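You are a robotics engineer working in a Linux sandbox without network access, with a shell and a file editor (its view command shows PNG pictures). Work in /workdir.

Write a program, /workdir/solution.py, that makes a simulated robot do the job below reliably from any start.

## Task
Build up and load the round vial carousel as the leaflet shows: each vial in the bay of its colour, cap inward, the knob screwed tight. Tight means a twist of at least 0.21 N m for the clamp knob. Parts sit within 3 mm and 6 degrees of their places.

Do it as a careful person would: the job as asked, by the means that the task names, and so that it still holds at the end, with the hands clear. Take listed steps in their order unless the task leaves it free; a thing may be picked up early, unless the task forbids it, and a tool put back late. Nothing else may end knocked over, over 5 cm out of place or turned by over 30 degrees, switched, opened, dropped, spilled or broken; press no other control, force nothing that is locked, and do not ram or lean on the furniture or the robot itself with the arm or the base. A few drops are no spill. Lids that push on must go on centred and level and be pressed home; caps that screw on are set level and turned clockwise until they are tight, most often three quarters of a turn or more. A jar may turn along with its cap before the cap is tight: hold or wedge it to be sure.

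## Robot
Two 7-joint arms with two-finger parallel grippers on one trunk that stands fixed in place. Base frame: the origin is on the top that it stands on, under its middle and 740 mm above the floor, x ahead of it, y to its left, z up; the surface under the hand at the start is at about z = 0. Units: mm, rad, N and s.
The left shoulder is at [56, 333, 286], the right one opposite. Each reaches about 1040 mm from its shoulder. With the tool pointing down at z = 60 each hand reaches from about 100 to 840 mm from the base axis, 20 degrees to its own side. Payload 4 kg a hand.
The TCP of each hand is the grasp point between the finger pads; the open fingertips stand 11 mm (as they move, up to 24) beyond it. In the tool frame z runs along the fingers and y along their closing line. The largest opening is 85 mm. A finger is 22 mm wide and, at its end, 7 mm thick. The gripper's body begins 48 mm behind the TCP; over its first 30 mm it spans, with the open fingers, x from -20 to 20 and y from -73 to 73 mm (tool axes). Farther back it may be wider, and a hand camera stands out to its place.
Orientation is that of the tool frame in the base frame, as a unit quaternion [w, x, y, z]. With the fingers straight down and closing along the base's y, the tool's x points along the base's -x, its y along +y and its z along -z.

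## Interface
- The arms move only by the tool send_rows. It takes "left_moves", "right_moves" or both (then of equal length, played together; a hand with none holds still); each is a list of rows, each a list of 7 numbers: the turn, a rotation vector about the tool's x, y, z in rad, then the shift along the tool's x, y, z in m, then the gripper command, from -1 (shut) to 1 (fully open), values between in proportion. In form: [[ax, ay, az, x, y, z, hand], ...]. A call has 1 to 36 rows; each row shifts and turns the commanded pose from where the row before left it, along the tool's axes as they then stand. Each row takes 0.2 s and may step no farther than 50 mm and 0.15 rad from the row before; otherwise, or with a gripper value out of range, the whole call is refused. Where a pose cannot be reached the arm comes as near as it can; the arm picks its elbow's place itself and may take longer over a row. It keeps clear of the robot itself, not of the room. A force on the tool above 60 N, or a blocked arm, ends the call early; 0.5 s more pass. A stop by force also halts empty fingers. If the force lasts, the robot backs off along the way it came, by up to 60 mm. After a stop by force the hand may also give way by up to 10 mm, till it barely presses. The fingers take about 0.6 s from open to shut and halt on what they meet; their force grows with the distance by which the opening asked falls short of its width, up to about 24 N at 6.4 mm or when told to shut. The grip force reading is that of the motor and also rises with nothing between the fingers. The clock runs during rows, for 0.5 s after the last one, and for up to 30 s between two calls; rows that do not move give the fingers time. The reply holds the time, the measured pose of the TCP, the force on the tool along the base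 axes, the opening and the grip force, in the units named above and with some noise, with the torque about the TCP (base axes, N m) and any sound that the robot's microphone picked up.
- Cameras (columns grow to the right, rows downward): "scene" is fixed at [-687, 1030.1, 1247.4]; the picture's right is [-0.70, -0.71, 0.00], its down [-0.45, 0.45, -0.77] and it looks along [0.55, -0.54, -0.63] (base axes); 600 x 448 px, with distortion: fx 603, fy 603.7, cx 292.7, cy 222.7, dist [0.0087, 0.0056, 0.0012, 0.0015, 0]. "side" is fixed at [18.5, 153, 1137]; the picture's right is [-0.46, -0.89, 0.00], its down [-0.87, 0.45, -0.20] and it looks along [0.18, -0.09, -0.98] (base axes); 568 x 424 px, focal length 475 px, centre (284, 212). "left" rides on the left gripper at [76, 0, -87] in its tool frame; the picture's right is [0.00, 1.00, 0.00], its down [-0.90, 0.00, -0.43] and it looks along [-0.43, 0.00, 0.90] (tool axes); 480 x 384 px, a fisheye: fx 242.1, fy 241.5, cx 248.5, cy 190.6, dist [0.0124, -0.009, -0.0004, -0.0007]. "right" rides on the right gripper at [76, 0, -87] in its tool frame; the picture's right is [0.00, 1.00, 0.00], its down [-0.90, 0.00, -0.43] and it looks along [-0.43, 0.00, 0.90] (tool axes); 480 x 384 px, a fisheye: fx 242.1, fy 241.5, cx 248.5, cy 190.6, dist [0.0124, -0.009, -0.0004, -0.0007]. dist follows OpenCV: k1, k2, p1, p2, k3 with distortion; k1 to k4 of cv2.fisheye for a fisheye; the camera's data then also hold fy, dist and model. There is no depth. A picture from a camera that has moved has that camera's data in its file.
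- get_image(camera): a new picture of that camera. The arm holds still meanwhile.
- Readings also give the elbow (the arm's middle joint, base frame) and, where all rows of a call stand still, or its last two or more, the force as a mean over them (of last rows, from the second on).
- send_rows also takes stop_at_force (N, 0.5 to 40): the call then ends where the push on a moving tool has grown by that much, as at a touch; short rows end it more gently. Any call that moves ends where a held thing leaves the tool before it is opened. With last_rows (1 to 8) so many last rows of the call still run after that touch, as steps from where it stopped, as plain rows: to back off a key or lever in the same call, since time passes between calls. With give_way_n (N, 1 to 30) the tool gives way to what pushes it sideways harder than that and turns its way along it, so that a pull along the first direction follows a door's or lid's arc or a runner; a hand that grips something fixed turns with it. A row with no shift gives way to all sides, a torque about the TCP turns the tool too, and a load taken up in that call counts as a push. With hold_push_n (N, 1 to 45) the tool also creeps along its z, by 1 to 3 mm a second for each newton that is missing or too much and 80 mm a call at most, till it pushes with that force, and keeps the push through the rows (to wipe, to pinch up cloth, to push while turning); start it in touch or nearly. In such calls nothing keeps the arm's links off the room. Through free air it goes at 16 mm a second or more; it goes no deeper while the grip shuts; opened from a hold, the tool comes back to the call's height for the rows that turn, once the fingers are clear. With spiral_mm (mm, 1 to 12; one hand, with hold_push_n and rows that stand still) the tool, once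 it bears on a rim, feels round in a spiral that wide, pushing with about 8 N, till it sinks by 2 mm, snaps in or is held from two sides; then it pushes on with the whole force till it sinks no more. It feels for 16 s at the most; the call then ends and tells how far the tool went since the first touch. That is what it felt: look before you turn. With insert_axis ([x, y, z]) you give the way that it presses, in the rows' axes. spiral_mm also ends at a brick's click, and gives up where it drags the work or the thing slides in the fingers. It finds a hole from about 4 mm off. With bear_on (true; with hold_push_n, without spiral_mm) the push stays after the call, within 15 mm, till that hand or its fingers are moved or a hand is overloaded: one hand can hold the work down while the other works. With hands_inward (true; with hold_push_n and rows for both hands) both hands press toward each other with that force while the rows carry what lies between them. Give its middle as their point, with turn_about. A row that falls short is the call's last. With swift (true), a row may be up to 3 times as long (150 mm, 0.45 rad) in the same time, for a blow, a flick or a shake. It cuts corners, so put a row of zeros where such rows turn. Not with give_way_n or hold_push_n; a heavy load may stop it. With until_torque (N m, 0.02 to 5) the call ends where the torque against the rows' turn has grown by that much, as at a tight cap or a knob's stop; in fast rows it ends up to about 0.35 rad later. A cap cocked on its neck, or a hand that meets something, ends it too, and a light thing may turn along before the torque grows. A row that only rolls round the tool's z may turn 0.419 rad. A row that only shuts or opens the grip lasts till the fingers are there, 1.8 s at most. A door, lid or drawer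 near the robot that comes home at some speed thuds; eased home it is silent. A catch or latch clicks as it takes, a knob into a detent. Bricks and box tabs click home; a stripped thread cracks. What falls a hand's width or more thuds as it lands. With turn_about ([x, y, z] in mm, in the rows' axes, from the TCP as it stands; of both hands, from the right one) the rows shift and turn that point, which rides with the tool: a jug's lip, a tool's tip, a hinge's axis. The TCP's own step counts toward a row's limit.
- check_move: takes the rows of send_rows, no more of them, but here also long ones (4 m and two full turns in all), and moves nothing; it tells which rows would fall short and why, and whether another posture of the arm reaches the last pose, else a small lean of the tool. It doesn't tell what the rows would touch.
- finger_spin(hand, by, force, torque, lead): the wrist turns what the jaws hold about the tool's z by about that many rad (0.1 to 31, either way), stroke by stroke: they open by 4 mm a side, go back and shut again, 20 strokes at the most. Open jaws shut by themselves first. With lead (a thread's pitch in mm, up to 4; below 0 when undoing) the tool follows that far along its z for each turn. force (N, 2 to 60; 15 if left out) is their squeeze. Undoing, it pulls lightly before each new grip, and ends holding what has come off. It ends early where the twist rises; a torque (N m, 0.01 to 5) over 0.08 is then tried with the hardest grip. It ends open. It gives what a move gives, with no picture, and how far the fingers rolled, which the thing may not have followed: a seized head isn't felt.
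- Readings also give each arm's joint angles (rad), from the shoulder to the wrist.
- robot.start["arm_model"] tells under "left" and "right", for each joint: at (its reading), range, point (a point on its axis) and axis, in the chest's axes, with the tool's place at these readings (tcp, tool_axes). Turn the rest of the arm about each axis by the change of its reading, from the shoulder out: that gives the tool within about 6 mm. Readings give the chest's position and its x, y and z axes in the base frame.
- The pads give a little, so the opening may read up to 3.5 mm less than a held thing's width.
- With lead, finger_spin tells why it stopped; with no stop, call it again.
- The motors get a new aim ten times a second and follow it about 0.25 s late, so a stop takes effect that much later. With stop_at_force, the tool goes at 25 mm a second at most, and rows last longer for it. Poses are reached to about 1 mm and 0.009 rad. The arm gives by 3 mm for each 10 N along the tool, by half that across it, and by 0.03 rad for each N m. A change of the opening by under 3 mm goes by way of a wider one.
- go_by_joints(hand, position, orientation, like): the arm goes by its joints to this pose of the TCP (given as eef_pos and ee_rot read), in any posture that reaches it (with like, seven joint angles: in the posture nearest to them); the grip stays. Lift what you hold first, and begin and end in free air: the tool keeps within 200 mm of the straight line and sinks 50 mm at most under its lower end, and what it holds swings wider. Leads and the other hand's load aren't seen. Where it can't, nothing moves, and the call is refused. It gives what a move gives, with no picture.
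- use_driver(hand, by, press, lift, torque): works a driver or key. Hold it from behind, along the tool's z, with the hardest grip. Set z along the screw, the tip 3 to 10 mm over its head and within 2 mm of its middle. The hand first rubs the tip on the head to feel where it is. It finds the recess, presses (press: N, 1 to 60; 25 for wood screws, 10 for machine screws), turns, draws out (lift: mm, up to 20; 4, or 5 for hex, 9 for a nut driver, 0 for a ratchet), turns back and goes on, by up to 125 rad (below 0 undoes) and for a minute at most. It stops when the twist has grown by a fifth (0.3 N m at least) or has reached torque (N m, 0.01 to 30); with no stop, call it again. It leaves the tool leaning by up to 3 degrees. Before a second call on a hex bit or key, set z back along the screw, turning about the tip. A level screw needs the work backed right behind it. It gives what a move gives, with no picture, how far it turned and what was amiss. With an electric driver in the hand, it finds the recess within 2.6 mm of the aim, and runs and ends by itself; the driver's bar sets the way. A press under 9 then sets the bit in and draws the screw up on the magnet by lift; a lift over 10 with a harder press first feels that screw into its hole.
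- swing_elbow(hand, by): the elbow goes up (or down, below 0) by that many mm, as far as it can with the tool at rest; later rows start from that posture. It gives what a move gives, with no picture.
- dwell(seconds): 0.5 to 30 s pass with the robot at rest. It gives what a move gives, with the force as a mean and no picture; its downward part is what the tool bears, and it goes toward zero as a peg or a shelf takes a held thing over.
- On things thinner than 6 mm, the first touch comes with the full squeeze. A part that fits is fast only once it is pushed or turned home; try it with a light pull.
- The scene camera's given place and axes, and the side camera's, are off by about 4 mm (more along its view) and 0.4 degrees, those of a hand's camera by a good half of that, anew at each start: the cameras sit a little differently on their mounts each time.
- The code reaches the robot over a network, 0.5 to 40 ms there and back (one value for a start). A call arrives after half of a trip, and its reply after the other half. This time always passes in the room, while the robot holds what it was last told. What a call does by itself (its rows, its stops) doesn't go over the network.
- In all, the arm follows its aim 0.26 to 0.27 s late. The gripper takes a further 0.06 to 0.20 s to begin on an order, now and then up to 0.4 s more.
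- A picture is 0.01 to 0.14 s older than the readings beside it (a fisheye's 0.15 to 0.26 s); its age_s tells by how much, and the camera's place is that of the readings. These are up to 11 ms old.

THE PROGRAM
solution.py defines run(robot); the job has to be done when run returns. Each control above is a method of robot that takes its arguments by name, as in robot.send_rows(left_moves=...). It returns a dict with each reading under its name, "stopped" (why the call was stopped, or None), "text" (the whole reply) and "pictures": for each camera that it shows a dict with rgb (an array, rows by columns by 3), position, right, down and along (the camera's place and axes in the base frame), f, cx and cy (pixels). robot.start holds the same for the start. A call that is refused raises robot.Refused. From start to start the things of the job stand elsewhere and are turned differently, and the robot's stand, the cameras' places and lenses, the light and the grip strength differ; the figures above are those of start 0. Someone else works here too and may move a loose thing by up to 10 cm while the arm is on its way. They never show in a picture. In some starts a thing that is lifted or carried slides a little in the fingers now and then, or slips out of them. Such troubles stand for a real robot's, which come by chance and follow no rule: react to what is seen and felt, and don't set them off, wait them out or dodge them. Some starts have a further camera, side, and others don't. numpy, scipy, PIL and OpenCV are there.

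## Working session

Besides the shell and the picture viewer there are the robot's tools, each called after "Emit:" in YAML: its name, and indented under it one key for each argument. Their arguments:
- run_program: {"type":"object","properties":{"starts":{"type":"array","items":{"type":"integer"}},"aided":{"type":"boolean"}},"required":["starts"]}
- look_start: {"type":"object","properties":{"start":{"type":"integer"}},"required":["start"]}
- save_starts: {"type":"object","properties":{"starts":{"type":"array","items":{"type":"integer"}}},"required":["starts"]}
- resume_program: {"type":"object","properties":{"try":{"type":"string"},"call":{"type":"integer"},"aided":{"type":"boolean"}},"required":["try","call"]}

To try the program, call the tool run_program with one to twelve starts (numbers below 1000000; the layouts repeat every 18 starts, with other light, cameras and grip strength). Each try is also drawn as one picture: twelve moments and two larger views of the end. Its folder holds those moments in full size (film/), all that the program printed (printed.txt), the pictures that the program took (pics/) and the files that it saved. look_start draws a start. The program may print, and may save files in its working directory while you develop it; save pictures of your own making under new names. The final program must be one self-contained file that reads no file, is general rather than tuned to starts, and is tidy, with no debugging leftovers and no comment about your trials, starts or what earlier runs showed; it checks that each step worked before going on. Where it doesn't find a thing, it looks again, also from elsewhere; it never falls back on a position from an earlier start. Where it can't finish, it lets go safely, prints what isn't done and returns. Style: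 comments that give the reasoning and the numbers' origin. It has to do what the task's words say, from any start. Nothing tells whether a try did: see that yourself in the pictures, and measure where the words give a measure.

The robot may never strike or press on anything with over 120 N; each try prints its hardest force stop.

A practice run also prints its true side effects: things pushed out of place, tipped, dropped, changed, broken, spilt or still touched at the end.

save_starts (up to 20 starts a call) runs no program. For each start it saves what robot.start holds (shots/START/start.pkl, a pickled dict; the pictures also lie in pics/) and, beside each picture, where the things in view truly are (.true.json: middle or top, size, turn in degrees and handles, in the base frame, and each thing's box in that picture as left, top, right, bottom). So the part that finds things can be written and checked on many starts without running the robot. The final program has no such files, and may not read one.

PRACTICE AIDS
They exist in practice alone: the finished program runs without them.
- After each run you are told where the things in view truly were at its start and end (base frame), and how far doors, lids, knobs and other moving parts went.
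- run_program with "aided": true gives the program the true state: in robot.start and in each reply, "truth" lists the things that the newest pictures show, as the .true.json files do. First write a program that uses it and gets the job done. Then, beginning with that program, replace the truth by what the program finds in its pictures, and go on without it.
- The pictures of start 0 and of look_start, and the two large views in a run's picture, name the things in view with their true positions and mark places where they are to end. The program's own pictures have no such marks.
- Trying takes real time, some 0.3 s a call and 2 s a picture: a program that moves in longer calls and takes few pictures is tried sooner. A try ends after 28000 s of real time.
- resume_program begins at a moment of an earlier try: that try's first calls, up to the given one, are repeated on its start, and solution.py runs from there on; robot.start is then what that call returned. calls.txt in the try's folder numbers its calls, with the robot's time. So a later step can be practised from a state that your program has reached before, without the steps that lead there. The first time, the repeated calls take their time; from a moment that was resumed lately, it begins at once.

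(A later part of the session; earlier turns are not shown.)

```bash
cd /workdir && ls -la . prog src tmp | head -120 && cat build.sh && wc -l prog/*.py
```

```text
.:
total 176
drwxr-xr-x 10 agent agent  4096 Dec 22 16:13 .
drwxr-xr-x 22 root  root   4096 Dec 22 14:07 ..
drwxr-xr-x  2 agent agent  4096 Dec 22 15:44 __pycache__
-rwxr-xr-x  1 agent agent   188 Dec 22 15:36 build.sh
-rw-r--r--  1 agent agent  2523 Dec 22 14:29 cal0.py
-rw-r--r--  1 agent agent  2547 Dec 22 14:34 cal1.py
-rw-r--r--  1 agent agent  2531 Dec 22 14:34 cal2.py
-rw-r--r--  1 agent agent  1672 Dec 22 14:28 dev.py
-rw-r--r--  1 agent agent  3713 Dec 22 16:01 lab.py
-rw-r--r--  1 agent agent   749 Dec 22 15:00 meas.py
-rw-r--r--  1 agent agent   846 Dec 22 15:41 mock.py
drwxr-xr-x  2 agent agent  4096 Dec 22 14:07 pics
drwxr-xr-x  2 agent agent  4096 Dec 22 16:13 prog
drwxr-xr-x 32 agent agent  4096 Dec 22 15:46 runs
drwxr-xr-x 20 agent agent  4096 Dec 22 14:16 shots
-rw-r--r--  1 agent agent 38311 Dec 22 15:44 solution.py
drwxr-xr-x  2 agent agent  4096 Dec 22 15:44 src
drwxr-xr-x  3 agent agent  4096 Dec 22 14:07 start0
-rw-r--r--  1 agent agent   340 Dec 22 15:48 t1.py
-rw-r--r--  1 agent agent   885 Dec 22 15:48 t2.py
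-rw-r--r--  1 agent agent   980 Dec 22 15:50 t3.py
-rw-r--r--  1 agent agent  4195 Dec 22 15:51 t4.py
-rw-r--r--  1 agent agent  1586 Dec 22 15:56 t5.py
-rw-r--r--  1 agent agent   649 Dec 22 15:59 t6.py
-rw-r--r--  1 agent agent  1112 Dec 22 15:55 t7.py
-rw-r--r--  1 agent agent   854 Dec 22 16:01 t8.py
-rw-r--r--  1 agent agent  2165 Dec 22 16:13 t9.py
-rw-r--r--  1 agent agent   512 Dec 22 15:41 t_dbg.py
-rw-r--r--  1 agent agent   458 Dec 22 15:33 t_disc.py
-rw-r--r--  1 agent agent   653 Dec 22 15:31 t_ik.py
-rw-r--r--  1 agent agent   183 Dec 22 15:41 t_mock.py
-rw-r--r--  1 agent agent   729 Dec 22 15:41 t_park.py
drwxr-xr-x  2 agent agent  4096 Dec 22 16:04 tmp
-rw-r--r--  1 agent agent   799 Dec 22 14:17 truth.py

prog:
total 104
drwxr-xr-x  2 agent agent  4096 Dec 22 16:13 .
drwxr-xr-x 10 agent agent  4096 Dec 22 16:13 ..
-rw-r--r--  1 agent agent  4769 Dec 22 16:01 a_geometry.py
-rw-r--r--  1 agent agent  5877 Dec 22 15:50 b_robot.py
-rw-r--r--  1 agent agent 11419 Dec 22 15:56 c_vision.py
-rw-r--r--  1 agent agent  9423 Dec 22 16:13 d_kit.py
-rw-r--r--  1 agent agent  8685 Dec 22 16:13 e_arm.py
-rw-r--r--  1 agent agent  9214 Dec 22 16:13 f_table.py
-rw-r--r--  1 agent agent  9241 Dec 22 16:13 g_cell.py
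-rw-r--r--  1 agent agent  6814 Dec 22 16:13 h_plan.py
-rw-r--r--  1 agent agent 10337 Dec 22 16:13 i_job.py

src:
total 72
drwxr-xr-x  2 agent agent 4096 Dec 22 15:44 .
drwxr-xr-x 10 agent agent 4096 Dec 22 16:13 ..
-rw-r--r--  1 agent agent 3137 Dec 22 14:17 base.py
-rw-r--r--  1 agent agent  823 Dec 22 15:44 dev_survey.py
-rw-r--r--  1 agent agent 1475 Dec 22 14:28 fit0.py
-rw-r--r--  1 agent agent 2923 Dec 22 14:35 k0.py
-rw-r--r--  1 agent agent 1168 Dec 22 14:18 p1.py
-rw-r--r--  1 agent agent 1930 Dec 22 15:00 p10.py
-rw-r--r--  1 agent agent  703 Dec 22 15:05 p11.py
-rw-r--r--  1 agent agent 1542 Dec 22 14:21 p2.py
-rw-r--r--  1 agent agent 1822 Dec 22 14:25 p3.py
-rw-r--r--  1 agent agent 2080 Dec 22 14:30 p4.py
-rw-r--r--  1 agent agent 1028 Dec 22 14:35 p5.py
-rw-r--r--  1 agent agent  431 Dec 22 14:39 p6.py
-rw-r--r--  1 agent agent  794 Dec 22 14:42 p7.py
-rw-r--r--  1 agent agent 1011 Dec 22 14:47 p8.py
-rw-r--r--  1 agent agent  991 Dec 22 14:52 p9.py
-rw-r--r--  1 agent agent 2425 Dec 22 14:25 probe_lib.py

tmp:
total 37388
drwxr-xr-x  2 agent agent    4096 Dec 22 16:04 .
drwxr-xr-x 10 agent agent    4096 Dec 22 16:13 ..
-rw-r--r--  1 agent agent  818035 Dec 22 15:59 a.png
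-rw-r--r--  1 agent agent 2940227 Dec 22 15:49 b.png
-rw-r--r--  1 agent agent     781 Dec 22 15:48 cal0.pkl
-rw-r--r--  1 agent agent     781 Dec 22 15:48 cal1.pkl
-rw-r--r--  1 agent agent     781 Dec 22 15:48 cal10.pkl
-rw-r--r--  1 agent agent     781 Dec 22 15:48 cal11.pkl
-rw-r--r--  1 agent agent     781 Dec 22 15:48 cal12.pkl
-rw-r--r--  1 agent agent     781 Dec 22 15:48 cal13.pkl
-rw-r--r--  1 agent agent     781 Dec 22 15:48 cal14.pkl
-rw-r--r--  1 agent agent     781 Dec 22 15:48 cal15.pkl
-rw-r--r--  1 agent agent     781 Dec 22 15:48 cal17.pkl
-rw-r--r--  1 agent agent     781 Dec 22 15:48 cal2.pkl
-rw-r--r--  1 agent agent     781 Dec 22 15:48 cal3.pkl
-rw-r--r--  1 agent agent     781 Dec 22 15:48 cal4.pkl
-rw-r--r--  1 agent agent     781 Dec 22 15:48 cal5.pkl
-rw-r--r--  1 agent agent     781 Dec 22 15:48 cal7.pkl
-rw-r--r--  1 agent agent     781 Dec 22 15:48 cal8.pkl
-rw-r--r--  1 agent agent   31028 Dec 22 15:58 cands.pkl
-rw-r--r--  1 agent agent 2521452 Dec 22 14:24 hleft.png
-rw-r--r--  1 agent agent 2747913 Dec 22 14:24 hright.png
-rw-r--r--  1 agent agent 1001783 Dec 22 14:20 l1.png
-rw-r--r--  1 agent agent 1078443 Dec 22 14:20 l2.png
-rw-r--r--  1 agent agent  845559 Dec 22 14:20 l3.png
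-rw-r--r--  1 agent agent 1443226 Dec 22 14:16 left0.png
-rw-r--r--  1 agent agent 1831304 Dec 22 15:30 m.png
-rw-r--r--  1 agent agent  808230 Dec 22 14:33 m1.png
-rw-r--r--  1 agent agent 3330856 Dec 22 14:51 m2.png
-rw-r--r--  1 agent agent 1911455 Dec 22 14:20 m3.png
-rw-r--r--  1 agent agent 1148771 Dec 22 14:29 o.png
-rw-r--r--  1 agent agent 1746600 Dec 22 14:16 right0.png
-rw-r--r--  1 agent agent 2369713 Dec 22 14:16 scene0.png
-rw-r--r--  1 agent agent 2293503 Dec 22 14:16 side0.png
-rw-r--r--  1 agent agent 2242333 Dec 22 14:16 sides0.png
-rw-r--r--  1 agent agent 2116544 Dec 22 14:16 sides1.png
-rw-r--r--  1 agent agent 2184040 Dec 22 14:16 sides2.png
-rw-r--r--  1 agent agent    5750 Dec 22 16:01 stock0.pkl
-rw-r--r--  1 agent agent    5750 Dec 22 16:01 stock1.pkl
-rw-r--r--  1 agent agent    5750 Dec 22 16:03 stock10.pkl
-rw-r--r--  1 agent agent    5577 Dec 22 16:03 stock11.pkl
-rw-r--r--  1 agent agent    5750 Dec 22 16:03 stock12.pkl
-rw-r--r--  1 agent agent    5750 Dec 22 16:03 stock13.pkl
-rw-r--r--  1 agent agent    5750 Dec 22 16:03 stock14.pkl
-rw-r--r--  1 agent agent    5750 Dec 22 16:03 stock15.pkl
-rw-r--r--  1 agent agent    5750 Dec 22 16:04 stock17.pkl
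#!/bin/bash
# build.sh [dev file]: concatenate the modules into solution.py
cd /workdir; cat prog/[a-y]_*.py ${1:+$1} > solution.py; python3 -m py_compile solution.py && wc -l solution.py
  139 prog/a_geometry.py
  123 prog/b_robot.py
  232 prog/c_vision.py
  194 prog/d_kit.py
  185 prog/e_arm.py
  184 prog/f_table.py
  186 prog/g_cell.py
  121 prog/h_plan.py
  217 prog/i_job.py
 1581 total
```

```bash
cd /workdir && cat prog/a_*.py prog/b_*.py prog/c_*.py
```

```text
"""Build up and load the round vial carousel, in the leaflet's order.

Eight fins, four end stops, four vials, the collar, the spider and the knob go onto the disc.
Everything is found with the hand cameras, which are first calibrated on the disc's markings.
Each move is checked against a model of the table top before it is made, each part is felt
into its seat, and each result is looked at before the next step.

Lengths are in mm, angles in rad, and poses are 4 x 4 matrices in the base frame. The sizes of
the kit, the gripper and the furniture were measured in calibrated pictures and by touch.
"""
import math
from contextlib import contextmanager
from dataclasses import dataclass
from itertools import combinations, product

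import cv2
import numpy as np
from scipy.optimize import least_squares, linear_sum_assignment
from scipy.sparse.csgraph import dijkstra
from scipy.spatial.transform import Rotation

PI = math.pi


class Trouble(Exception):
    """A step did not work out; whoever catches this looks again and tries another way."""


@contextmanager
def attempt():
    """Tell of a trouble and carry on after the block."""
    try:
        yield
    except Trouble as trouble:
        print(f"Trouble: {trouble}")


# ---------------------------------------------------------------------------------------------
# Poses and solids
# ---------------------------------------------------------------------------------------------

def shift(x=0.0, y=0.0, z=0.0):
    pose = np.eye(4)
    pose[:3, 3] = x, y, z
    return pose


def turn(axis, angle):
    """The turn about "x", "y" or "z"; an array of angles gives an array of poses."""
    i, j = {"x": (1, 2), "y": (2, 0), "z": (0, 1)}[axis]
    pose = np.zeros(np.shape(angle) + (4, 4)) + np.eye(4)
    pose[..., i, i] = pose[..., j, j] = np.cos(angle)
    pose[..., j, i] = np.sin(angle)
    pose[..., i, j] = -np.sin(angle)
    return pose


def flat(x, y, yaw=0.0, z=0.0):
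    return shift(x, y, z) @ turn("z", yaw)


def twist(vector):
    """The pose made of a shift (first three numbers) and a rotation vector (last three)."""
    pose = shift(*vector[:3])
    pose[:3, :3] = Rotation.from_rotvec(vector[3:]).as_matrix()
    return pose


def untwist(pose):
    return np.r_[pose[:3, 3], Rotation.from_matrix(pose[:3, :3]).as_rotvec()]


def inverse(pose):
    return np.linalg.inv(pose)


def carry(pose, points):
    """Points given in the pose's own frame, in the frame that the pose is given in."""
    return points @ np.swapaxes(pose[..., :3, :3], -1, -2) + pose[..., None, :3, 3]


def yaw_of(pose):
    return math.atan2(pose[1, 0], pose[0, 0])


def wrap(angle):
    return (angle + PI) % (2 * PI) - PI


def length(vectors):
    return np.linalg.norm(vectors, axis=-1)


def apart(a, b):
    """The distance between two poses as seen from above."""
    return float(length(a[:2, 3] - b[:2, 3]))


def box(x, y, z, rounding=0.0, frame=np.eye(4)):
    """A solid between the given (low, high) bounds. Rounding its upright edges by half its
    width makes it a cylinder."""
    low, high = np.array([x, y, z], float).T
    return frame @ shift(*(low + high) / 2), (high - low) / 2, rounding


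def cylinder(radius, z, frame=np.eye(4)):
    return box((-radius, radius), (-radius, radius), z, radius, frame)


def moved(pose, solids):
    return [(pose @ frame, half, rounding) for frame, half, rounding in solids]


def distance_to(solids, points):
    """The signed distance from each point to the nearest of the solids."""
    frames, halves, roundings = (np.array(column) for column in zip(*solids))
    local = np.abs(carry(inverse(frames), points.reshape(-1, 3))) - halves[:, None]
    plan = local[..., :2] + roundings[:, None, None]
    side = length(np.maximum(plan, 0)) + np.minimum(plan.max(-1), 0) - roundings[:, None]
    both = np.stack([side, local[..., 2]], -1)
    signed = length(np.maximum(both, 0)) + np.minimum(both.max(-1), 0)
    return signed.min(0).reshape(points.shape[:-1])


def hidden(solids, points, eye, margin):
    """Which points the solids, grown by a margin, hide from the eye (rounding is ignored)."""
    if not solids or not len(points):
        return np.zeros(len(points), bool)
    frames, halves, _ = (np.array(column) for column in zip(*solids))
    back = inverse(frames)
    start, end = carry(back, eye[None]), carry(back, points)
    halves = halves[:, None] + margin
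    way = np.where(np.abs(end - start) < 1e-9, 1e-9, end - start)
    one, two = (-halves - start) / way, (halves - start) / way
    enter, leave = np.minimum(one, two).max(-1), np.maximum(one, two).min(-1)
    # What is met only in the last few mm is what the point itself rests on or in.
    return ((enter < leave) & (leave > 0) & (enter < 1 - 4 / length(way))).any(0)


# ---------------------------------------------------------------------------------------------
# The robot's shape
# ---------------------------------------------------------------------------------------------

DOWN = np.diag([-1.0, 1.0, -1.0, 1.0])    # fingers down, closing along y, camera towards -x
CAMERA_AT = np.array([76.0, 0.0, -87.0])  # the hand camera's place in the tool frame

# From robot.start["arm_model"]: the shoulder's place, the links' lengths (the last one from the
# wrist to the TCP), the two small sideways steps in the links, and the joints' ranges, here less
# a reserve of 0.05 rad or more. The right arm mirrors the left, and some joints count backwards.
SHOULDER = (60.0, 330.0, 285.8)
UPPER_ARM, FOREARM, HAND = 420.7, 314.4, 309.3
SHOULDER_STEP, ELBOW_STEP = 11.8, -12.8
JOINT_RANGE = np.array([2.9, 2.1, 2.9, 2.48, 2.9, 1.95, 2.95])
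MIRROR = {"left": 1.0, "right": -1.0}
JOINT_SIGN = {"left": np.array([-1, 1, 1, 1, 1, 1, 1]), "right": np.array([1, 1, -1, 1, -1, 1, -1])}

# The mast between the arms: its foot, its bracket and its pole.
MAST = [cylinder(47, (0, 95)), box((-112, 76), (-29, 29), (92, 114)), cylinder(20, (95, 1200))]


def pointing(yaw, pitch=0.0):
    """A hand whose camera looks towards `yaw`, with its fingers leaning that way by `pitch`."""
    return turn("z", yaw) @ turn("y", -pitch) @ DOWN


def shoulder_of(side):
    return np.array(SHOULDER) * (1, MIRROR[side], 1)


def column_of(side):
    """The arm's upright base, with the joint on top of it."""
    foot = shift(*shoulder_of(side)[:2])
    return [cylinder(48, (0, 200), foot), cylinder(62, (200, 340), foot)]


def forward(side, joints):
    """The elbow's and the wrist's places and the tool's pose, for one posture or many."""
    q = np.moveaxis(np.asarray(joints, float) * JOINT_SIGN[side], -1, 0)
    link = shift(*shoulder_of(side)) @ turn("z", q[0]) @ turn("y", q[1])
    link = link @ shift(y=SHOULDER_STEP * MIRROR[side]) @ turn("z", q[2])
    elbow = link @ shift(0, ELBOW_STEP * MIRROR[side], UPPER_ARM)
    wrist = elbow @ turn("y", q[3]) @ shift(z=FOREARM)
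    tool = wrist @ turn("z", q[4]) @ turn("y", q[5]) @ turn("z", q[6] - PI) @ shift(z=HAND)
    return elbow[..., :3, 3], wrist[..., :3, 3], tool


def posture(side, tool):
    """The joint angles that reach the tool's pose with the elbow straight up, or None.

    With the elbow up the whole arm stays over the line from its base to its wrist, where there
    is no furniture. The links' small steps are taken up by solving again for what was missed.
    """
    aim = tool[:3, 3] - HAND * tool[:3, 2] - shoulder_of(side)
    way = aim.copy()
    for _ in range(3):
        bend = (way @ way - UPPER_ARM ** 2 - FOREARM ** 2) / (2 * UPPER_ARM * FOREARM)
        if abs(bend) > 0.95:  # keep off the stretched arm, where small moves need large ones
            return None
        elbow = math.acos(bend)
        lean = (math.atan2(length(way[:2]), way[2])
                - math.atan2(FOREARM * math.sin(elbow), UPPER_ARM + FOREARM * bend))
        heading = math.atan2(way[1], way[0])
        rest = (turn("z", heading) @ turn("y", lean + elbow)).T @ tool
        swing, tilt = math.atan2(rest[1, 2], rest[0, 2]), math.acos(min(1.0, rest[2, 2]))
        if abs(swing) > PI / 2:
            swing, tilt = wrap(swing + PI), -tilt
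        rest = (turn("z", swing) @ turn("y", tilt)).T @ rest
        joints = np.array([heading, lean, 0, elbow, swing, tilt, wrap(yaw_of(rest) + PI)])
        joints *= JOINT_SIGN[side]
        way += aim + shoulder_of(side) - forward(side, joints)[1]
    return joints if (np.abs(joints) < JOINT_RANGE).all() else None


def drawn_in(side, heading, roll, bend=2.0):
    """The posture with the upper arm upright and the fingers down, 250 to 310 mm from its base."""
    joints = np.array([heading, 0.03, 0, bend, 0, PI - 0.03 - bend, 0]) * JOINT_SIGN[side]
    joints[6] = np.clip(roll, -2.8, 2.8)
    return joints


def fingertip(width):
    """How far the fingertips stand beyond the TCP: they swing on 57 mm links, 24 mm beyond it
    when shut and 11 mm when open."""
    return math.sqrt(57.15 ** 2 - (width / 2 - 5.7) ** 2) - 32.85


def hand_balls(width):
    """The gripper as balls (x, y, z, radius) in the tool frame. The fingers are true to size,
    since they work close to things; the rest has 3 to 8 mm to spare."""
    y, tip = width / 2, fingertip(width)
    link = 54 + width / 8
    half = [(x, y + 3.5, tip - 3, 3.3) for x in (-8, 0, 8)]
    half += [(x, y + 6.2, tip - up, 6.2) for x in (-5, 5) for up in (12, 22, 32)]
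    half += [(0, y + 13, tip - 46, 15), (0, (y + 13 + link) / 2, tip / 2 - 56, 20),
             (0, link, -67, 18), (0, link, -67 - width / 4, 18), (0, 18, -74, 28),
             (58, 30, -162, 33)]
    middle = [(0, 0, z, 44) for z in (-120, -155, -190, -225, -260)]
    middle += [(-43, 0, -93, 24), (-43, 0, -113, 24), (82, 0, -98, 27), (52, 0, -117, 15)]
    return np.array(half + [(x, -y, z, r) for x, y, z, r in half] + middle, float)


def hand_solids(width):
    """What the hand hides from its own camera, in the tool frame."""
    y, tip = width / 2, fingertip(width)
    solids = [box((-20, 20), (-75, 75), (-100, -46))]
    for sign in (1, -1):
        solids += [box((-11, 11), sorted((sign * y, sign * (y + 13))), (tip - 42, tip)),
                   box((-17, 17), sorted((sign * y, sign * (y + 45))), (-50, tip - 40))]
    return solids


def arm_balls(side, joints):
    """The middles of the balls that cover the upper arm and the forearm."""
    elbow, wrist, _ = forward(side, joints)
    base = shoulder_of(side)
    return np.stack([base + (elbow - base) * s for s in (0.3, 0.48, 0.65, 0.83, 1)]
                    + [elbow + (wrist - elbow) * s for s in (0.25, 0.5, 0.75, 1)], -2)


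ARM_RADIUS = 66.0  # the links are 46 to 55 mm in radius; the rest is a reserve for the elbow's drift


# ---------------------------------------------------------------------------------------------
# Pictures, and fitting the edges of a known shape to them
# ---------------------------------------------------------------------------------------------

def sample(image, pixels):
    """The image's values at an array of (column, row), interpolated."""
    places = pixels.astype(np.float32).reshape(-1, pixels.shape[-2], 2)
    values = cv2.remap(image, places, None, cv2.INTER_LINEAR, borderMode=cv2.BORDER_REPLICATE)
    return values.reshape(pixels.shape[:-1] + image.shape[2:])


def edge_field(image, blur):
    """The strength and the direction of an image's edges, as a vector of twice their angle: that
    way it does not matter which side is the brighter."""
    logs = cv2.GaussianBlur(np.log(image + 20), (0, 0), blur)
    slope = np.gradient(logs, axis=1) + 1j * np.gradient(logs, axis=0)
    field = (slope ** 2).sum(-1)
    strength = np.sqrt(np.abs(field)) + 1e-6
    field /= strength * (strength + 0.06 / blur)  # any clear edge counts about the same
    return np.dstack([field.real, field.imag]).astype(np.float32)


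class View:
    """One picture with its camera. `given` is where the robot says the camera is, `pose` is that
    corrected by the calibration, and `blocks` are the solids of the hand that carries it.

    A shade is (log red/green, log blue/green, log green). Taken relative to the bare table's, it
    is free of the camera's cast and of the light's strength.
    """

    def __init__(self, picture, mount=np.eye(4), table=np.zeros(3), blocks=()):
        self.given = np.eye(4)
        self.given[:3] = np.array([picture[k] for k in ("right", "down", "along", "position")]).T
        self.pose, self.table, self.blocks = self.given @ mount, table, list(blocks)
        self.focal = np.array([picture["f"], picture.get("fy", picture["f"])])
        self.middle = np.array([picture["cx"], picture["cy"]])
        self.fisheye = picture.get("model") == "fisheye"
        self.bend = picture.get("dist", (0, 0, 0, 0))
        self.image = cv2.GaussianBlur(np.asarray(picture["rgb"], np.float32), (0, 0), 0.6)
        logs = np.log(self.image + 8)  # the 8 keeps the grain in dark places small
        tint = cv2.GaussianBlur(logs[..., ::2] - logs[..., 1:2], (0, 0), 0.6)
        self.shades = np.dstack([tint, logs[..., 1]])

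    @property
    def eye(self):
        return self.pose[:3, 3]

    def project(self, points):
        local = (points - self.eye) @ self.pose[:3, :3]
        off = length(local[..., :2]) + 1e-9
        if self.fisheye:
            angle, terms = np.arctan2(off, local[..., 2]), self.bend[:4]
        else:  # the fixed cameras serve only for a first guess, so two terms are enough
            angle, terms = np.minimum(off / np.maximum(local[..., 2], 1), 2), self.bend[:2]
        radius = angle * np.polyval([*terms[::-1], 1], angle ** 2)
        return self.middle + self.focal * local[..., :2] * (radius / off)[..., None]

    def sees(self, points, solids=(), margin=1.0):
        """Which points lie in the picture (a fisheye's ends 1.08 rad off its axis), unhidden."""
        pixels = self.project(points)
        inside = ((pixels > 3) & (pixels < np.array(self.image.shape[1::-1]) - 4)).all(-1)
        if self.fisheye:
            inside &= length(pixels - self.middle) < 1.08 * self.focal[0]
        inside[inside] = ~hidden(self.blocks + list(solids), points[inside], self.eye, margin)
        return inside

    def shade(self, points):
        return sample(self.shades, self.project(points)) - self.table

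    def worth(self, points):
        """How much this view counts at points of a level face: more where its pixels are fine."""
        sight = self.eye - points
        density = self.focal[0] ** 2 * sight[..., 2] / length(sight) ** 3  # pixels a square mm
        return np.minimum(density, 1.0) ** 2

    def edges(self, points, tangents, reach):
        """The strongest edge within `reach` pixels across each point of an outline: where it
        is, the outline's normal in the picture, and whether there was one."""
        pixels = self.project(points)
        along = self.project(points + 0.5 * tangents) - pixels
        along /= length(along)[:, None] + 1e-9
        across = along[:, ::-1] * (-1, 1)
        steps = np.arange(-reach - 0.75, reach + 0.76, 0.25)
        line = pixels[:, None] + across[:, None] * steps[:, None]
        profile = sum(sample(self.image, line + k * along[:, None]) for k in (-1, 0, 1)) / 3
        slope = length(profile[:, 4:] - profile[:, :-4])
        top = slope.argmax(1)
        row, at = np.arange(len(top)), np.clip(top, 1, slope.shape[1] - 2)
        before, peak, after = (slope[row, at + k] for k in (-1, 0, 1))
        offset = steps[at + 2] + (before - after) / 8 / np.minimum(before - 2 * peak + after, -1e-6)
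        # The grain makes slopes of up to 4 grey levels a pixel, and more in bright places.
        found = (top == at) & (peak > 4 + 0.02 * profile.mean((1, 2)))
        return pixels + across * offset[:, None], across, found


def edge(start, end, normal, other=None, smooth=False, spacing=3.0):
    """Points along an edge, as rows of (point, tangent, the two faces' normals, smooth). A smooth
    edge shows only as an outline. Corners are left out, since they blur."""
    start, end = np.array(start, float), np.array(end, float)
    size = length(end - start)
    tangent, inset = (end - start) / size, min(1.2, size / 2)
    count = max(1, round((size - 2 * inset) / spacing))
    other = normal if other is None else other
    return [np.r_[start + tangent * (inset + (size - 2 * inset) * (k + 0.5) / count),
                  tangent, normal, other, smooth] for k in range(count)]


def marking(corners, z, spacing=3.0):
    """The outline of a patch or a hole in a face that looks up."""
    return [row for a, b in zip(corners, corners[1:] + corners[:1])
            for row in edge((*a, z), (*b, z), (0, 0, 1), spacing=spacing)]


def prism(corners, low, high, smooth=False, spacing=3.0, ends=(0, 1)):
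    """The edges of an upright prism whose corners are given anticlockwise."""
    rows, ring = [], np.array(corners, float)
    sides = np.roll(ring, -1, 0) - ring
    normals = np.c_[sides[:, 1], -sides[:, 0], np.zeros(len(ring))] / length(sides)[:, None]
    for k, (a, b) in enumerate(zip(ring, ring + sides)):
        for end in ends:
            z = (low, high)[end]
            rows += edge((*a, z), (*b, z), normals[k], (0, 0, 2 * end - 1), spacing=spacing)
        rows += edge((*a, low), (*a, high), normals[k], normals[k - 1], smooth, spacing)
    return rows


def rectangle(x, y):
    return [(x[0], y[0]), (x[1], y[0]), (x[1], y[1]), (x[0], y[1])]


def circle(radius, count=24):
    return [(radius * math.cos(a), radius * math.sin(a)) for a in np.arange(count) * 2 * PI / count]


def rounded_square(half, radius):
    return [((half - radius) * sx + radius * math.cos(a), (half - radius) * sy + radius * math.sin(a))
            for k, (sx, sy) in enumerate(((1, 1), (-1, 1), (-1, -1), (1, -1)))
            for a in (k + np.array([0, 0.5, 1])) * PI / 2]


def placed(pose, rows):
    """Rows of edge points, moved by a pose."""
    rows = np.array(rows)
    directions = [rows[:, k:k + 3] @ pose[:3, :3].T for k in (3, 6, 9)]
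    return np.c_[carry(pose, rows[:, :3]), np.hstack(directions), rows[:, 12]]


def facing(rows, eye):
    """Which edge points can be seen from the eye, as far as their own faces go."""
    sight = eye - rows[:, :3]
    one, two = ((rows[:, k:k + 3] * sight).sum(1) > 0 for k in (6, 9))
    end_on = np.abs((rows[:, 3:6] * sight).sum(1)) > 0.96 * length(sight)
    return np.where(rows[:, 12] > 0, one != two, one | two) & ~end_on


def visible(rows, pose, view, solids=()):
    """Those of a shape's edge points that the view shows when the shape has this pose."""
    there = placed(pose, rows)
    return rows[facing(there, view.eye) & view.sees(there[:, :3], solids)]


def match(rows, pose, view, reach):
    """The points of a shape that have an edge of the picture nearby, with that edge."""
    if not len(rows):
        return np.zeros((0, 3)), np.zeros((0, 2)), np.zeros((0, 2))
    there = placed(pose, rows)
    pixels, across, found = view.edges(there[:, :3], there[:, 3:6], reach)
    return rows[found, :3], pixels[found], across[found]


def misfit(matched, pose, view):
    points, pixels, across = matched
    return ((view.project(carry(pose, points)) - pixels) * across).sum(1)


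def search(rows, pose, views, span, step, yaws=(0.0,), solids=()):
    """The pose, within `span` of the given one and turned by one of `yaws` about the upright,
    whose edges lie best on the views' edges; and how well, from 0 to 1."""
    ticks = np.arange(-round(span / step), round(span / step) + 1) * step
    offsets = np.array([(x, y, 0) for x in ticks for y in ticks])
    turned = [shift(*pose[:3, 3]) @ turn("z", yaw) @ shift(*-pose[:3, 3]) @ pose for yaw in yaws]
    totals, counts = np.zeros((len(yaws), len(offsets))), np.full((len(yaws), 1), 5.0)
    for view in views:
        pixel = length(pose[:3, 3] - view.eye) / view.focal[0]
        field = edge_field(view.image, max(0.7, 0.6 * step / pixel))
        for k, guess in enumerate(turned):
            there = placed(guess, rows)
            there = there[facing(there, view.eye) & view.sees(there[:, :3], solids)]
            there = there[::len(there) // 250 + 1]
            if len(there):
                along = view.project(there[:, :3] + there[:, 3:6]) - view.project(there[:, :3])
                angle = 2 * np.arctan2(along[:, 0], -along[:, 1])
                values = sample(field, view.project(there[:, :3] + offsets[:, None]))
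                totals[k] += (values * np.c_[np.cos(angle), np.sin(angle)]).sum((1, 2))
                counts[k] += len(there)
    k, best = np.unravel_index((totals / counts).argmax(), totals.shape)
    return shift(*offsets[best]) @ turned[k], (totals / counts)[k, best]


ON_TABLE = (3.0, 3.0, 0, 0, 0, 0.1)  # a thing at rest can only shift sideways and turn


def refine(rows, pose, views, solids=(), slack=ON_TABLE, axes=None):
    """Fit a pose that is right to about two pixels. `slack` tells how far it may plausibly be off
    in each shift and turn, along `axes` (else the base frame's) and about the shape's origin.
    Gives the pose, the share of visible points that lie on an edge, and their number."""
    slack = np.array(slack, float)
    free = slack > 0
    frame = shift(*pose[:3, 3])
    if axes is not None:
        frame[:3, :3] = axes[:3, :3]
    rest = inverse(frame) @ pose
    shown = [visible(rows, pose, view, solids) for view in views]

    def posed(change):
        vector = np.zeros(6)
        vector[free] = change * slack[free]
        return frame @ twist(vector) @ rest

    def misfits(change):
        guess = posed(change)
        return np.concatenate([misfit(m, guess, v) for m, v in zip(matches, views)] + [0.3 * change])

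    change = np.zeros(free.sum())
    for reach in (2.0, 1.25, 1.25):
        matches = [match(r, posed(change), view, reach) for r, view in zip(shown, views)]
        change = least_squares(misfits, change, loss="cauchy", f_scale=0.4, xtol=1e-4, diff_step=None).x
    count = sum(len(r) for r in shown)
    near = (np.abs(misfits(change)[:-len(change)]) < 0.8).sum()
    return posed(change), near / max(count, 1), count
```

```bash
cd /workdir && cat prog/d_*.py prog/e_*.py
```

```text
# ---------------------------------------------------------------------------------------------
# The kit
# ---------------------------------------------------------------------------------------------

# The kit's four colours as (log red/green, log blue/green), in the bays' anticlockwise order,
# and the blue of the table. The cameras' casts move them by about 0.05.
COLOURS = {"purple": (0.47, 0.62), "teal": (-0.82, 0.0), "pink": (0.58, 0.21), "orange": (0.67, -0.82)}
TABLE_BLUE = np.array([-0.06, 0.065])

# The disc's frame has its origin on the table under the post and its x along the purple bay.
DISC_TOP, POCKET_FLOOR, DISC_RADIUS = 31.1, 21.1, 145.0
DENT_AT = 106.7  # four finger dents, 50 x 26, lie between the bays
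BAYS = {name: turn("z", k * PI / 2) for k, name in enumerate(COLOURS)}


def disc_edges():
    """The strips of colour, which are flat and so look alike from all sides; and all edges."""
    strips = marking(rectangle((63, 121), (16, 28)), DISC_TOP, 4)
    strips += marking(rectangle((63, 121), (-28, -16)), DISC_TOP, 4)
    pockets = marking(rectangle((59, 121), (-12.9, 12.9)), DISC_TOP, 5)
    pockets += marking(rectangle((123.6, 136.3), (-26.3, 26.3)), DISC_TOP, 5)
    end = [(12, -13), (21.2, -9.2), (25, 0), (21.2, 9.2), (12, 13)]
    dent = placed(turn("z", PI / 4) @ shift(DENT_AT),
                  marking(end + [(-x, -y) for x, y in end], DISC_TOP, 4))
    strips = np.vstack([placed(bay, strips) for bay in BAYS.values()])
    others = [placed(bay, rows) for bay in BAYS.values() for rows in (pockets, dent)]
    return strips, np.vstack([strips, *others, marking(circle(DISC_RADIUS, 160), DISC_TOP)])


DISC_STRIPS, DISC_EDGES = disc_edges()
DISC_SOLID = cylinder(DISC_RADIUS, (0, DISC_TOP))
POST_SOLID = box((-8, 8), (-8, 8), (DISC_TOP, 79.5))


@dataclass(eq=False)
class Kind:
    """A kind of thing. Its frame has its origin in the middle of its foot."""
    name: str
    edges: np.ndarray
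    solids: list
    ways: int             # how many times it looks the same in a turn about the upright
    patch: list           # points of a face that looks up, all at one height
    shade: tuple          # that face's shade
    leeway: tuple         # how far the shade may be off; at twice as much it is something else
    width: float = 0.0    # what the fingers close on
    gap: float = 14.0     # how much wider they open round it
    low: float = 0.0      # how far the fingertips stay above its foot
    along: float = 0.0    # where along its x they take it

    def turns(self):
        """The turns that leave it looking the same."""
        return turn("z", np.arange(self.ways) * 2 * PI / self.ways)

    def grip_yaws(self):
        """The ways the hand may face on it; two at least, since the fingers are alike."""
        return np.linspace(0, 2 * PI, max(self.ways, 2), endpoint=False)

    def likeness(self, shades):
        return np.clip(2 - np.abs((shades - self.shade) / self.leeway).max(-1), 0, 1)

    def grip(self, yaw, pitch):
        """The tool's pose in the part's frame. It pinches the part with the last 18 mm of the
        pads, and however it leans, the pads' lowest corner is at the same height."""
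        height = self.low + 9 * math.cos(pitch) + 11 * abs(math.sin(pitch))
        return shift(self.along, 0, height) @ pointing(yaw, pitch) @ shift(z=9 - fingertip(self.width))


def points(xs, ys, z):
    return [(x, y, z) for x in xs for y in ys]


def fin():
    """A plate of 72 x 34 x 3 whose top corner at -x is cut off. Only its short edges tell its
    place along its length, so those count four times. Being bright metal, it may have any light."""
    profile = [(-36, 0), (36, 0), (36, 34), (-20, 34), (-36, 20)]
    edges = placed(turn("x", PI / 2), prism(profile, -1.5, 1.5, spacing=2.5))
    edges = np.vstack([edges] + [edges[np.abs(edges[:, 4]) > 0.9]] * 3)
    return Kind("fin", edges, [box((-36, 36), (-1.5, 1.5), (0, 34))], 1,
                points(range(-16, 33, 4), [0], 34), (0.14, -0.1, 0.1), (0.1, 0.1, 1.0),
                width=3, low=13, along=2)


def end_stop():
    """A grey block of 52 x 12 x 33; its rounded edges show 0.3 mm inside that."""
    edges = prism(rectangle((-25.7, 25.7), (-5.7, 5.7)), 0, 32.7, spacing=2.5)
    return Kind("end stop", np.array(edges), [box((-26, 26), (-6, 6), (0, 33))], 2,
                points(range(-20, 21, 4), (-2, 2), 32.7), (0.11, -0.065, 0.2), (0.035, 0.035, 0.4),
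                width=12, low=13)


def vial(colour):
    """It lies along x, cap first, 60 long and 30 thick. Clear glass has no reliable edges; the
    label's band of colour and its white band have, and so has the cap."""
    edges, lying = [], shift(z=15) @ turn("y", PI / 2)
    for radius, rings in ((15.0, (-23.0, -7.5, 7.5)), (10.4, (26.5, 29.7))):
        ring = circle(radius, 36)
        edges += [row for row in prism(ring, rings[0], rings[-1], smooth=True) if row[12]]
        for x, (a, b) in product(rings, zip(ring, ring[1:] + ring[:1])):
            edges += edge((*a, x), (*b, x), (a[0] + b[0], a[1] + b[1], 0))
    return Kind(f"{colour} vial", placed(lying, edges), [cylinder(15, (-30, 30), lying)], 1,
                points((-4, 0, 4), (-8, -4, 0, 4, 8), 28), (*(COLOURS[colour] - TABLE_BLUE), 0),
                (0.2, 0.2, 1.5), width=30, gap=8, low=9.5, along=-7)


def collar():
    edges = prism(rounded_square(18, 3.5), 0, 19.7, smooth=True)
    edges += marking(rectangle((-8.5, 8.5), (-8.5, 8.5)), 19.7)
    return Kind("collar", np.array(edges), [box((-18, 18), (-18, 18), (0, 20), 3)], 4,
                [(*p, 19.7) for p in rounded_square(13, 1) + circle(13, 4)],
                (0.155, -0.1, 0.1), (0.05, 0.05, 0.6), width=36, low=4)


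def spider():
    """A black hub, 30 square and 14 high, on four thin metal arms."""
    arm = [row for row in marking(rectangle((24, 71.5), (-7, 7)), 2, 4) if row[0] > 24.1]
    hub = prism(rounded_square(15, 4), 2, 14, smooth=True, ends=(1,))
    solids = [box((-15, 15), (-15, 15), (0, 14), 4), box((-71.5, 71.5), (-7, 7), (0, 2)),
              box((-7, 7), (-71.5, 71.5), (0, 2))]
    return Kind("spider", np.vstack([hub] + [placed(bay, arm) for bay in BAYS.values()]), solids, 4,
                [(*p, 2) for r in (35, 45, 55, 65) for p in circle(r, 4)],
                (0.155, -0.105, 0.1), (0.05, 0.05, 0.6), width=30, low=4.5)


def knob():
    """Black and round; it may be taken from any side, of which eight are tried."""
    return Kind("knob", np.array(prism(circle(15.5), 0, 21, smooth=True)), [cylinder(15.8, (0, 22))], 8,
                [(*p, 21) for r in (4, 9) for p in circle(r, 8)],
                (0.125, -0.09, -0.8), (0.06, 0.06, 0.45), width=31.5, low=8)


def rack():
    """A dark block of 86 x 274 x 14, with eight slots 34 mm apart across its length."""
    edges = prism(rectangle((-43, 43), (-137, 137)), 0, 14, spacing=5, ends=(1,))
    return Kind("rack", np.array(edges), [box((-43, 43), (-137, 137), (0, 14))], 2,
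                points((-36, -18, 0, 18, 36), range(-102, 103, 34), 14),
                (0.08, -0.05, -0.65), (0.05, 0.05, 0.35))


def leaflet():
    """A board, 421 wide and 320 long, that leans back by 0.6 rad on a stand."""
    edges = edge((0, -210, 2), (0, 210, 2), (0, 0, 1), spacing=8)
    for y in (-210.5, 210.5):
        edges += edge((0, y, 2), (90, y, 133), (0, 0, 1), spacing=4)
    solids = [box((-3, 130), (-214, 214), (0, 325), frame=turn("y", 0.6)), box((0, 205), (-214, 214), (0, 8))]
    return Kind("leaflet", np.array(edges), solids, 1, points((8, 16), range(-205, 206, 10), 2),
                (0.13, -0.18, 0.4), (0.06, 0.06, 0.5))


FIN, STOP, COLLAR, SPIDER, KNOB = fin(), end_stop(), collar(), spider(), knob()
VIALS = {colour: vial(colour) for colour in COLOURS}
RACK, LEAFLET = rack(), leaflet()
RACK_SLOTS = [shift(0, 34 * (k - 3.5), 5) for k in range(8)]
CRADLE_HEIGHT = 12.0  # of a vial's underside in the cradle
CRADLE_SOLID = box((-29, 11), (-27, 27), (-CRADLE_HEIGHT, 7))  # the cradle's part under a vial


@dataclass(eq=False)
class Seat:
    """A part's place in the disc's frame. `rim` is the height of its foot where it would rest if
    it missed the way in, and at `above` it is clear of everything round that place."""
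    kind: Kind
    pose: np.ndarray
    rim: float
    above: float
    name: str


def leaflet_steps():
    """The seats, step by step as the leaflet has them; within a step the order is free."""
    def fins(*colours):
        return [Seat(FIN, BAYS[c] @ shift(99, t, POCKET_FLOOR), DISC_TOP, 66, f"fin at the {c} bay")
                for c in colours for t in (33, -33)]

    stops = [Seat(STOP, bay @ flat(130, 0, PI / 2, POCKET_FLOOR), DISC_TOP, 66, f"end stop at the {c} bay")
             for c, bay in BAYS.items()]
    # A vial rests on the two edges of its pocket, 7.4 mm deep in it.
    vials = [Seat(VIALS[c], bay @ flat(90, 0, PI, 23.7), DISC_TOP, 66, f"{c} vial") for c, bay in BAYS.items()]
    # The square post ends 63 mm high and its threaded stud 79 mm high.
    return [fins("purple", "orange"), fins("teal", "pink"), stops, vials,
            [Seat(COLLAR, shift(z=DISC_TOP), 64, 92, "collar")],
            [Seat(SPIDER, shift(z=50.6), 64, 92, "spider")],
            [Seat(KNOB, shift(z=71.5), 79, 92, "knob")]]


@dataclass(eq=False)
class Thing:
    kind: Kind
    pose: np.ndarray
    seat: Seat = None

    def solids(self):
        return moved(self.pose, self.kind.solids)


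# ---------------------------------------------------------------------------------------------
# Moving an arm
# ---------------------------------------------------------------------------------------------

class Arm:
    """One arm. `readings` is shared by both arms and always holds the newest reply."""

    def __init__(self, robot, side, readings):
        self.robot, self.side, self.readings = robot, side, readings
        self.aim = self.tool       # the commanded pose, which the rows count from
        self.opening = 85.0        # the commanded opening
        self.mount = np.eye(4)     # how the camera truly sits, from where it is said to sit
        self.table = np.zeros(3)   # the table's shade in its pictures
        self.load = None           # the part in the fingers
        self.held = np.eye(4)      # that part's pose in the tool frame

    def reading(self, name):
        return self.readings[f"{self.side}_{name}"]

    @property
    def tool(self):
        w, x, y, z = self.reading("ee_rot")
        pose = shift(*self.reading("eef_pos"))
        pose[:3, :3] = Rotation.from_quat([x, y, z, w]).as_matrix()
        return pose

    @property
    def joints(self):
        return np.array(self.reading("joint angles"), float)

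    @property
    def width(self):
        return float(np.clip(self.reading("width"), 0, 85))

    def call(self, name, **arguments):
        try:
            reply = getattr(self.robot, name)(**arguments)
        except self.robot.Refused as refusal:
            raise Trouble(f"{name} was refused: {refusal}") from refusal
        self.readings.update(reply)
        return reply

    def rows_to(self, start, goal, pace):
        """Rows along the straight line, `pace` mm each at most."""
        change = untwist(inverse(start) @ goal)
        count = max(1, math.ceil(length(change[:3]) / pace), math.ceil(length(change[3:]) / 0.12))
        roll = Rotation.from_rotvec(-change[3:] / count)
        step, rows = change[:3] / count / 1000, []
        for _ in range(count):
            rows.append([*(change[3:] / count).tolist(), *step.tolist(), self.opening / 42.5 - 1])
            step = roll.apply(step)
        return rows

    def still(self, count):
        return [[0.0] * 6 + [self.opening / 42.5 - 1] for _ in range(count)]

    def send(self, rows, **options):
        """Play rows, 36 to a call. Gives why they were stopped, or None."""
        for first in range(0, len(rows), 36):
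            moves = {f"{self.side}_moves": rows[first:first + 36]}
            stopped = self.call("send_rows", **moves, **options)["stopped"]
            if stopped:
                self.aim = self.tool
                return stopped
        return None

    def slide(self, *goals, pace=25.0, rest=0, **options):
        """Move in straight lines through the goals. Gives why it was stopped, or None."""
        rows = []
        for goal in goals:
            rows += self.rows_to(self.aim, goal, pace)
            self.aim = goal
        return self.send(rows + self.still(rest), **options)

    def settle(self, goal, within):
        """A move ends up to 3 mm off, and the readings show it; small steps take most of it up."""
        for _ in range(3):
            error = goal @ inverse(self.tool)
            off = goal[:3, 3] - self.tool[:3, 3]
            if length(off[:2]) < within and abs(yaw_of(error)) < 0.007:
                return
            aim = turn("z", 0.7 * yaw_of(error)) @ self.aim
            aim[:3, 3] = self.aim[:3, 3] + 0.8 * off
            self.slide(aim)

    def set_opening(self, opening):
        """The second row lets the fingers arrive even when the gripper is slow to begin."""
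        self.opening = float(np.clip(opening, 0, 85))
        self.send(self.still(3))

    def reaches(self, *goals):
        """Whether the robot, which also keeps clear of itself, can slide through the goals."""
        rows = [row for a, b in zip((self.aim, *goals), goals) for row in self.rows_to(a, b, 30)]
        return "fall short" not in self.call("check_move", **{f"{self.side}_moves": rows})["text"]

    def look(self):
        """A picture from the hand. Every move ends with half a second of rest, which is more
        than the picture's age."""
        picture = self.call("get_image", camera=self.side)["pictures"][self.side]
        return View(picture, self.mount, self.table, moved(self.tool, hand_solids(self.width)))

    @property
    def parked(self):
        """Drawn in and turned 60 degrees outwards, the arm leaves the table to the other."""
        return drawn_in(self.side, MIRROR[self.side] * PI / 3, self.joints[6])

    def solids(self, joints):
        """This arm in a posture, as an obstacle for the other one."""
        balls = hand_balls(self.width)
        balls = balls[balls[:, 3] > 10]
        places = np.r_[carry(forward(self.side, joints)[2], balls[:, :3]), arm_balls(self.side, joints)]
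        radii = np.r_[balls[:, 3] + 8, np.full(len(places) - len(balls), ARM_RADIUS)]
        return column_of(self.side) + [cylinder(r, (-r, r), shift(*p)) for p, r in zip(places, radii)]

    def clearance(self, postures, solids, width, extra=np.zeros((0, 4)), spare=0.0):
        """The least distance from the solids in each posture. `extra` are more balls in the tool
        frame, and `spare` is added to the size of the fingers and of those."""
        postures = np.atleast_2d(postures)
        balls = np.r_[hand_balls(width), extra]
        radii = balls[:, 3] + np.where(balls[:, 3] < 10, spare, spare / 3)
        places = carry(forward(self.side, postures)[2], balls[:, :3])
        hand = distance_to(solids + column_of(self.side), places) - radii
        links = distance_to(solids, arm_balls(self.side, postures)) - ARM_RADIUS
        return np.minimum(hand.min(-1), links.min(-1))

    def route(self, goal, solids):
        """Postures that lead clear of the solids to the goal posture, or None.

        The arm goes straight in its joints' space. If that is blocked it takes the shortest way
        over a few stops: higher up at either end, or with the arm drawn in.
        """
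        start = self.joints
        extra = np.zeros((0, 4))
        if self.load:
            outline = carry(self.held, self.load.kind.edges[::7, :3])
            extra = np.c_[outline, np.ones(len(outline))]

        def room(postures):
            return self.clearance(postures, solids, self.width, extra, spare=15.0)

        # The arm may start or end nearer to something than the spare; it then gets no nearer.
        least = min(0.0, room(np.array([start, goal])).min() - 2.0)

        def free(a, b):
            return room(np.linspace(a, b, 2 + int(np.abs(b - a).max() / 0.05))).min() >= least

        if free(start, goal):
            return [goal]
        stops = [start, goal]
        for joints in (start, goal):
            _, wrist, tool = forward(self.side, joints)
            out = wrist - shoulder_of(self.side)
            stops += [posture(self.side, shift(z=rise) @ tool) for rise in (60, 130)]
            stops += [drawn_in(self.side, math.atan2(out[1], out[0]), joints[6], bend) for bend in (1.7, 2.2)]
        stops = [joints for joints in stops if joints is not None]
        costs = np.zeros((len(stops), len(stops)))
        for i, j in combinations(range(len(stops)), 2):
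            if free(stops[i], stops[j]):
                costs[i, j] = 0.3 + length(stops[i] - stops[j])
        before = dijkstra(costs, directed=False, indices=1, return_predecessors=True)[1]
        way, at = [], 0
        while before[at] >= 0:
            at = before[at]
            way.append(stops[at])
        return way or None

    def swing(self, goal):
        """Go straight in the joints' space. The robot keeps to a corridor round the tool's straight
        line, so a wide swing is made in halves, each of which it takes as planned."""
        tools = forward(self.side, np.linspace(self.joints, goal, 9))[2]
        path = tools[:, :3, 3]
        if (length(path - np.linspace(path[0], path[-1], 9)).max() > 120
                or path[:, 2].min() < min(path[0, 2], path[-1, 2]) - 30):
            self.swing((self.joints + goal) / 2)
            self.swing(goal)
            return
        x, y, z, w = Rotation.from_matrix(tools[-1, :3, :3]).as_quat().tolist()
        stopped = self.call("go_by_joints", hand=self.side, position=path[-1].tolist(),
                            orientation=[w, x, y, z], like=goal.tolist())["stopped"]
        self.aim = tools[-1]
        if stopped or length(self.tool[:3, 3] - path[-1]) > 10:
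            self.aim = self.tool
            raise Trouble(f"the {self.side} arm did not arrive: {stopped}")
```

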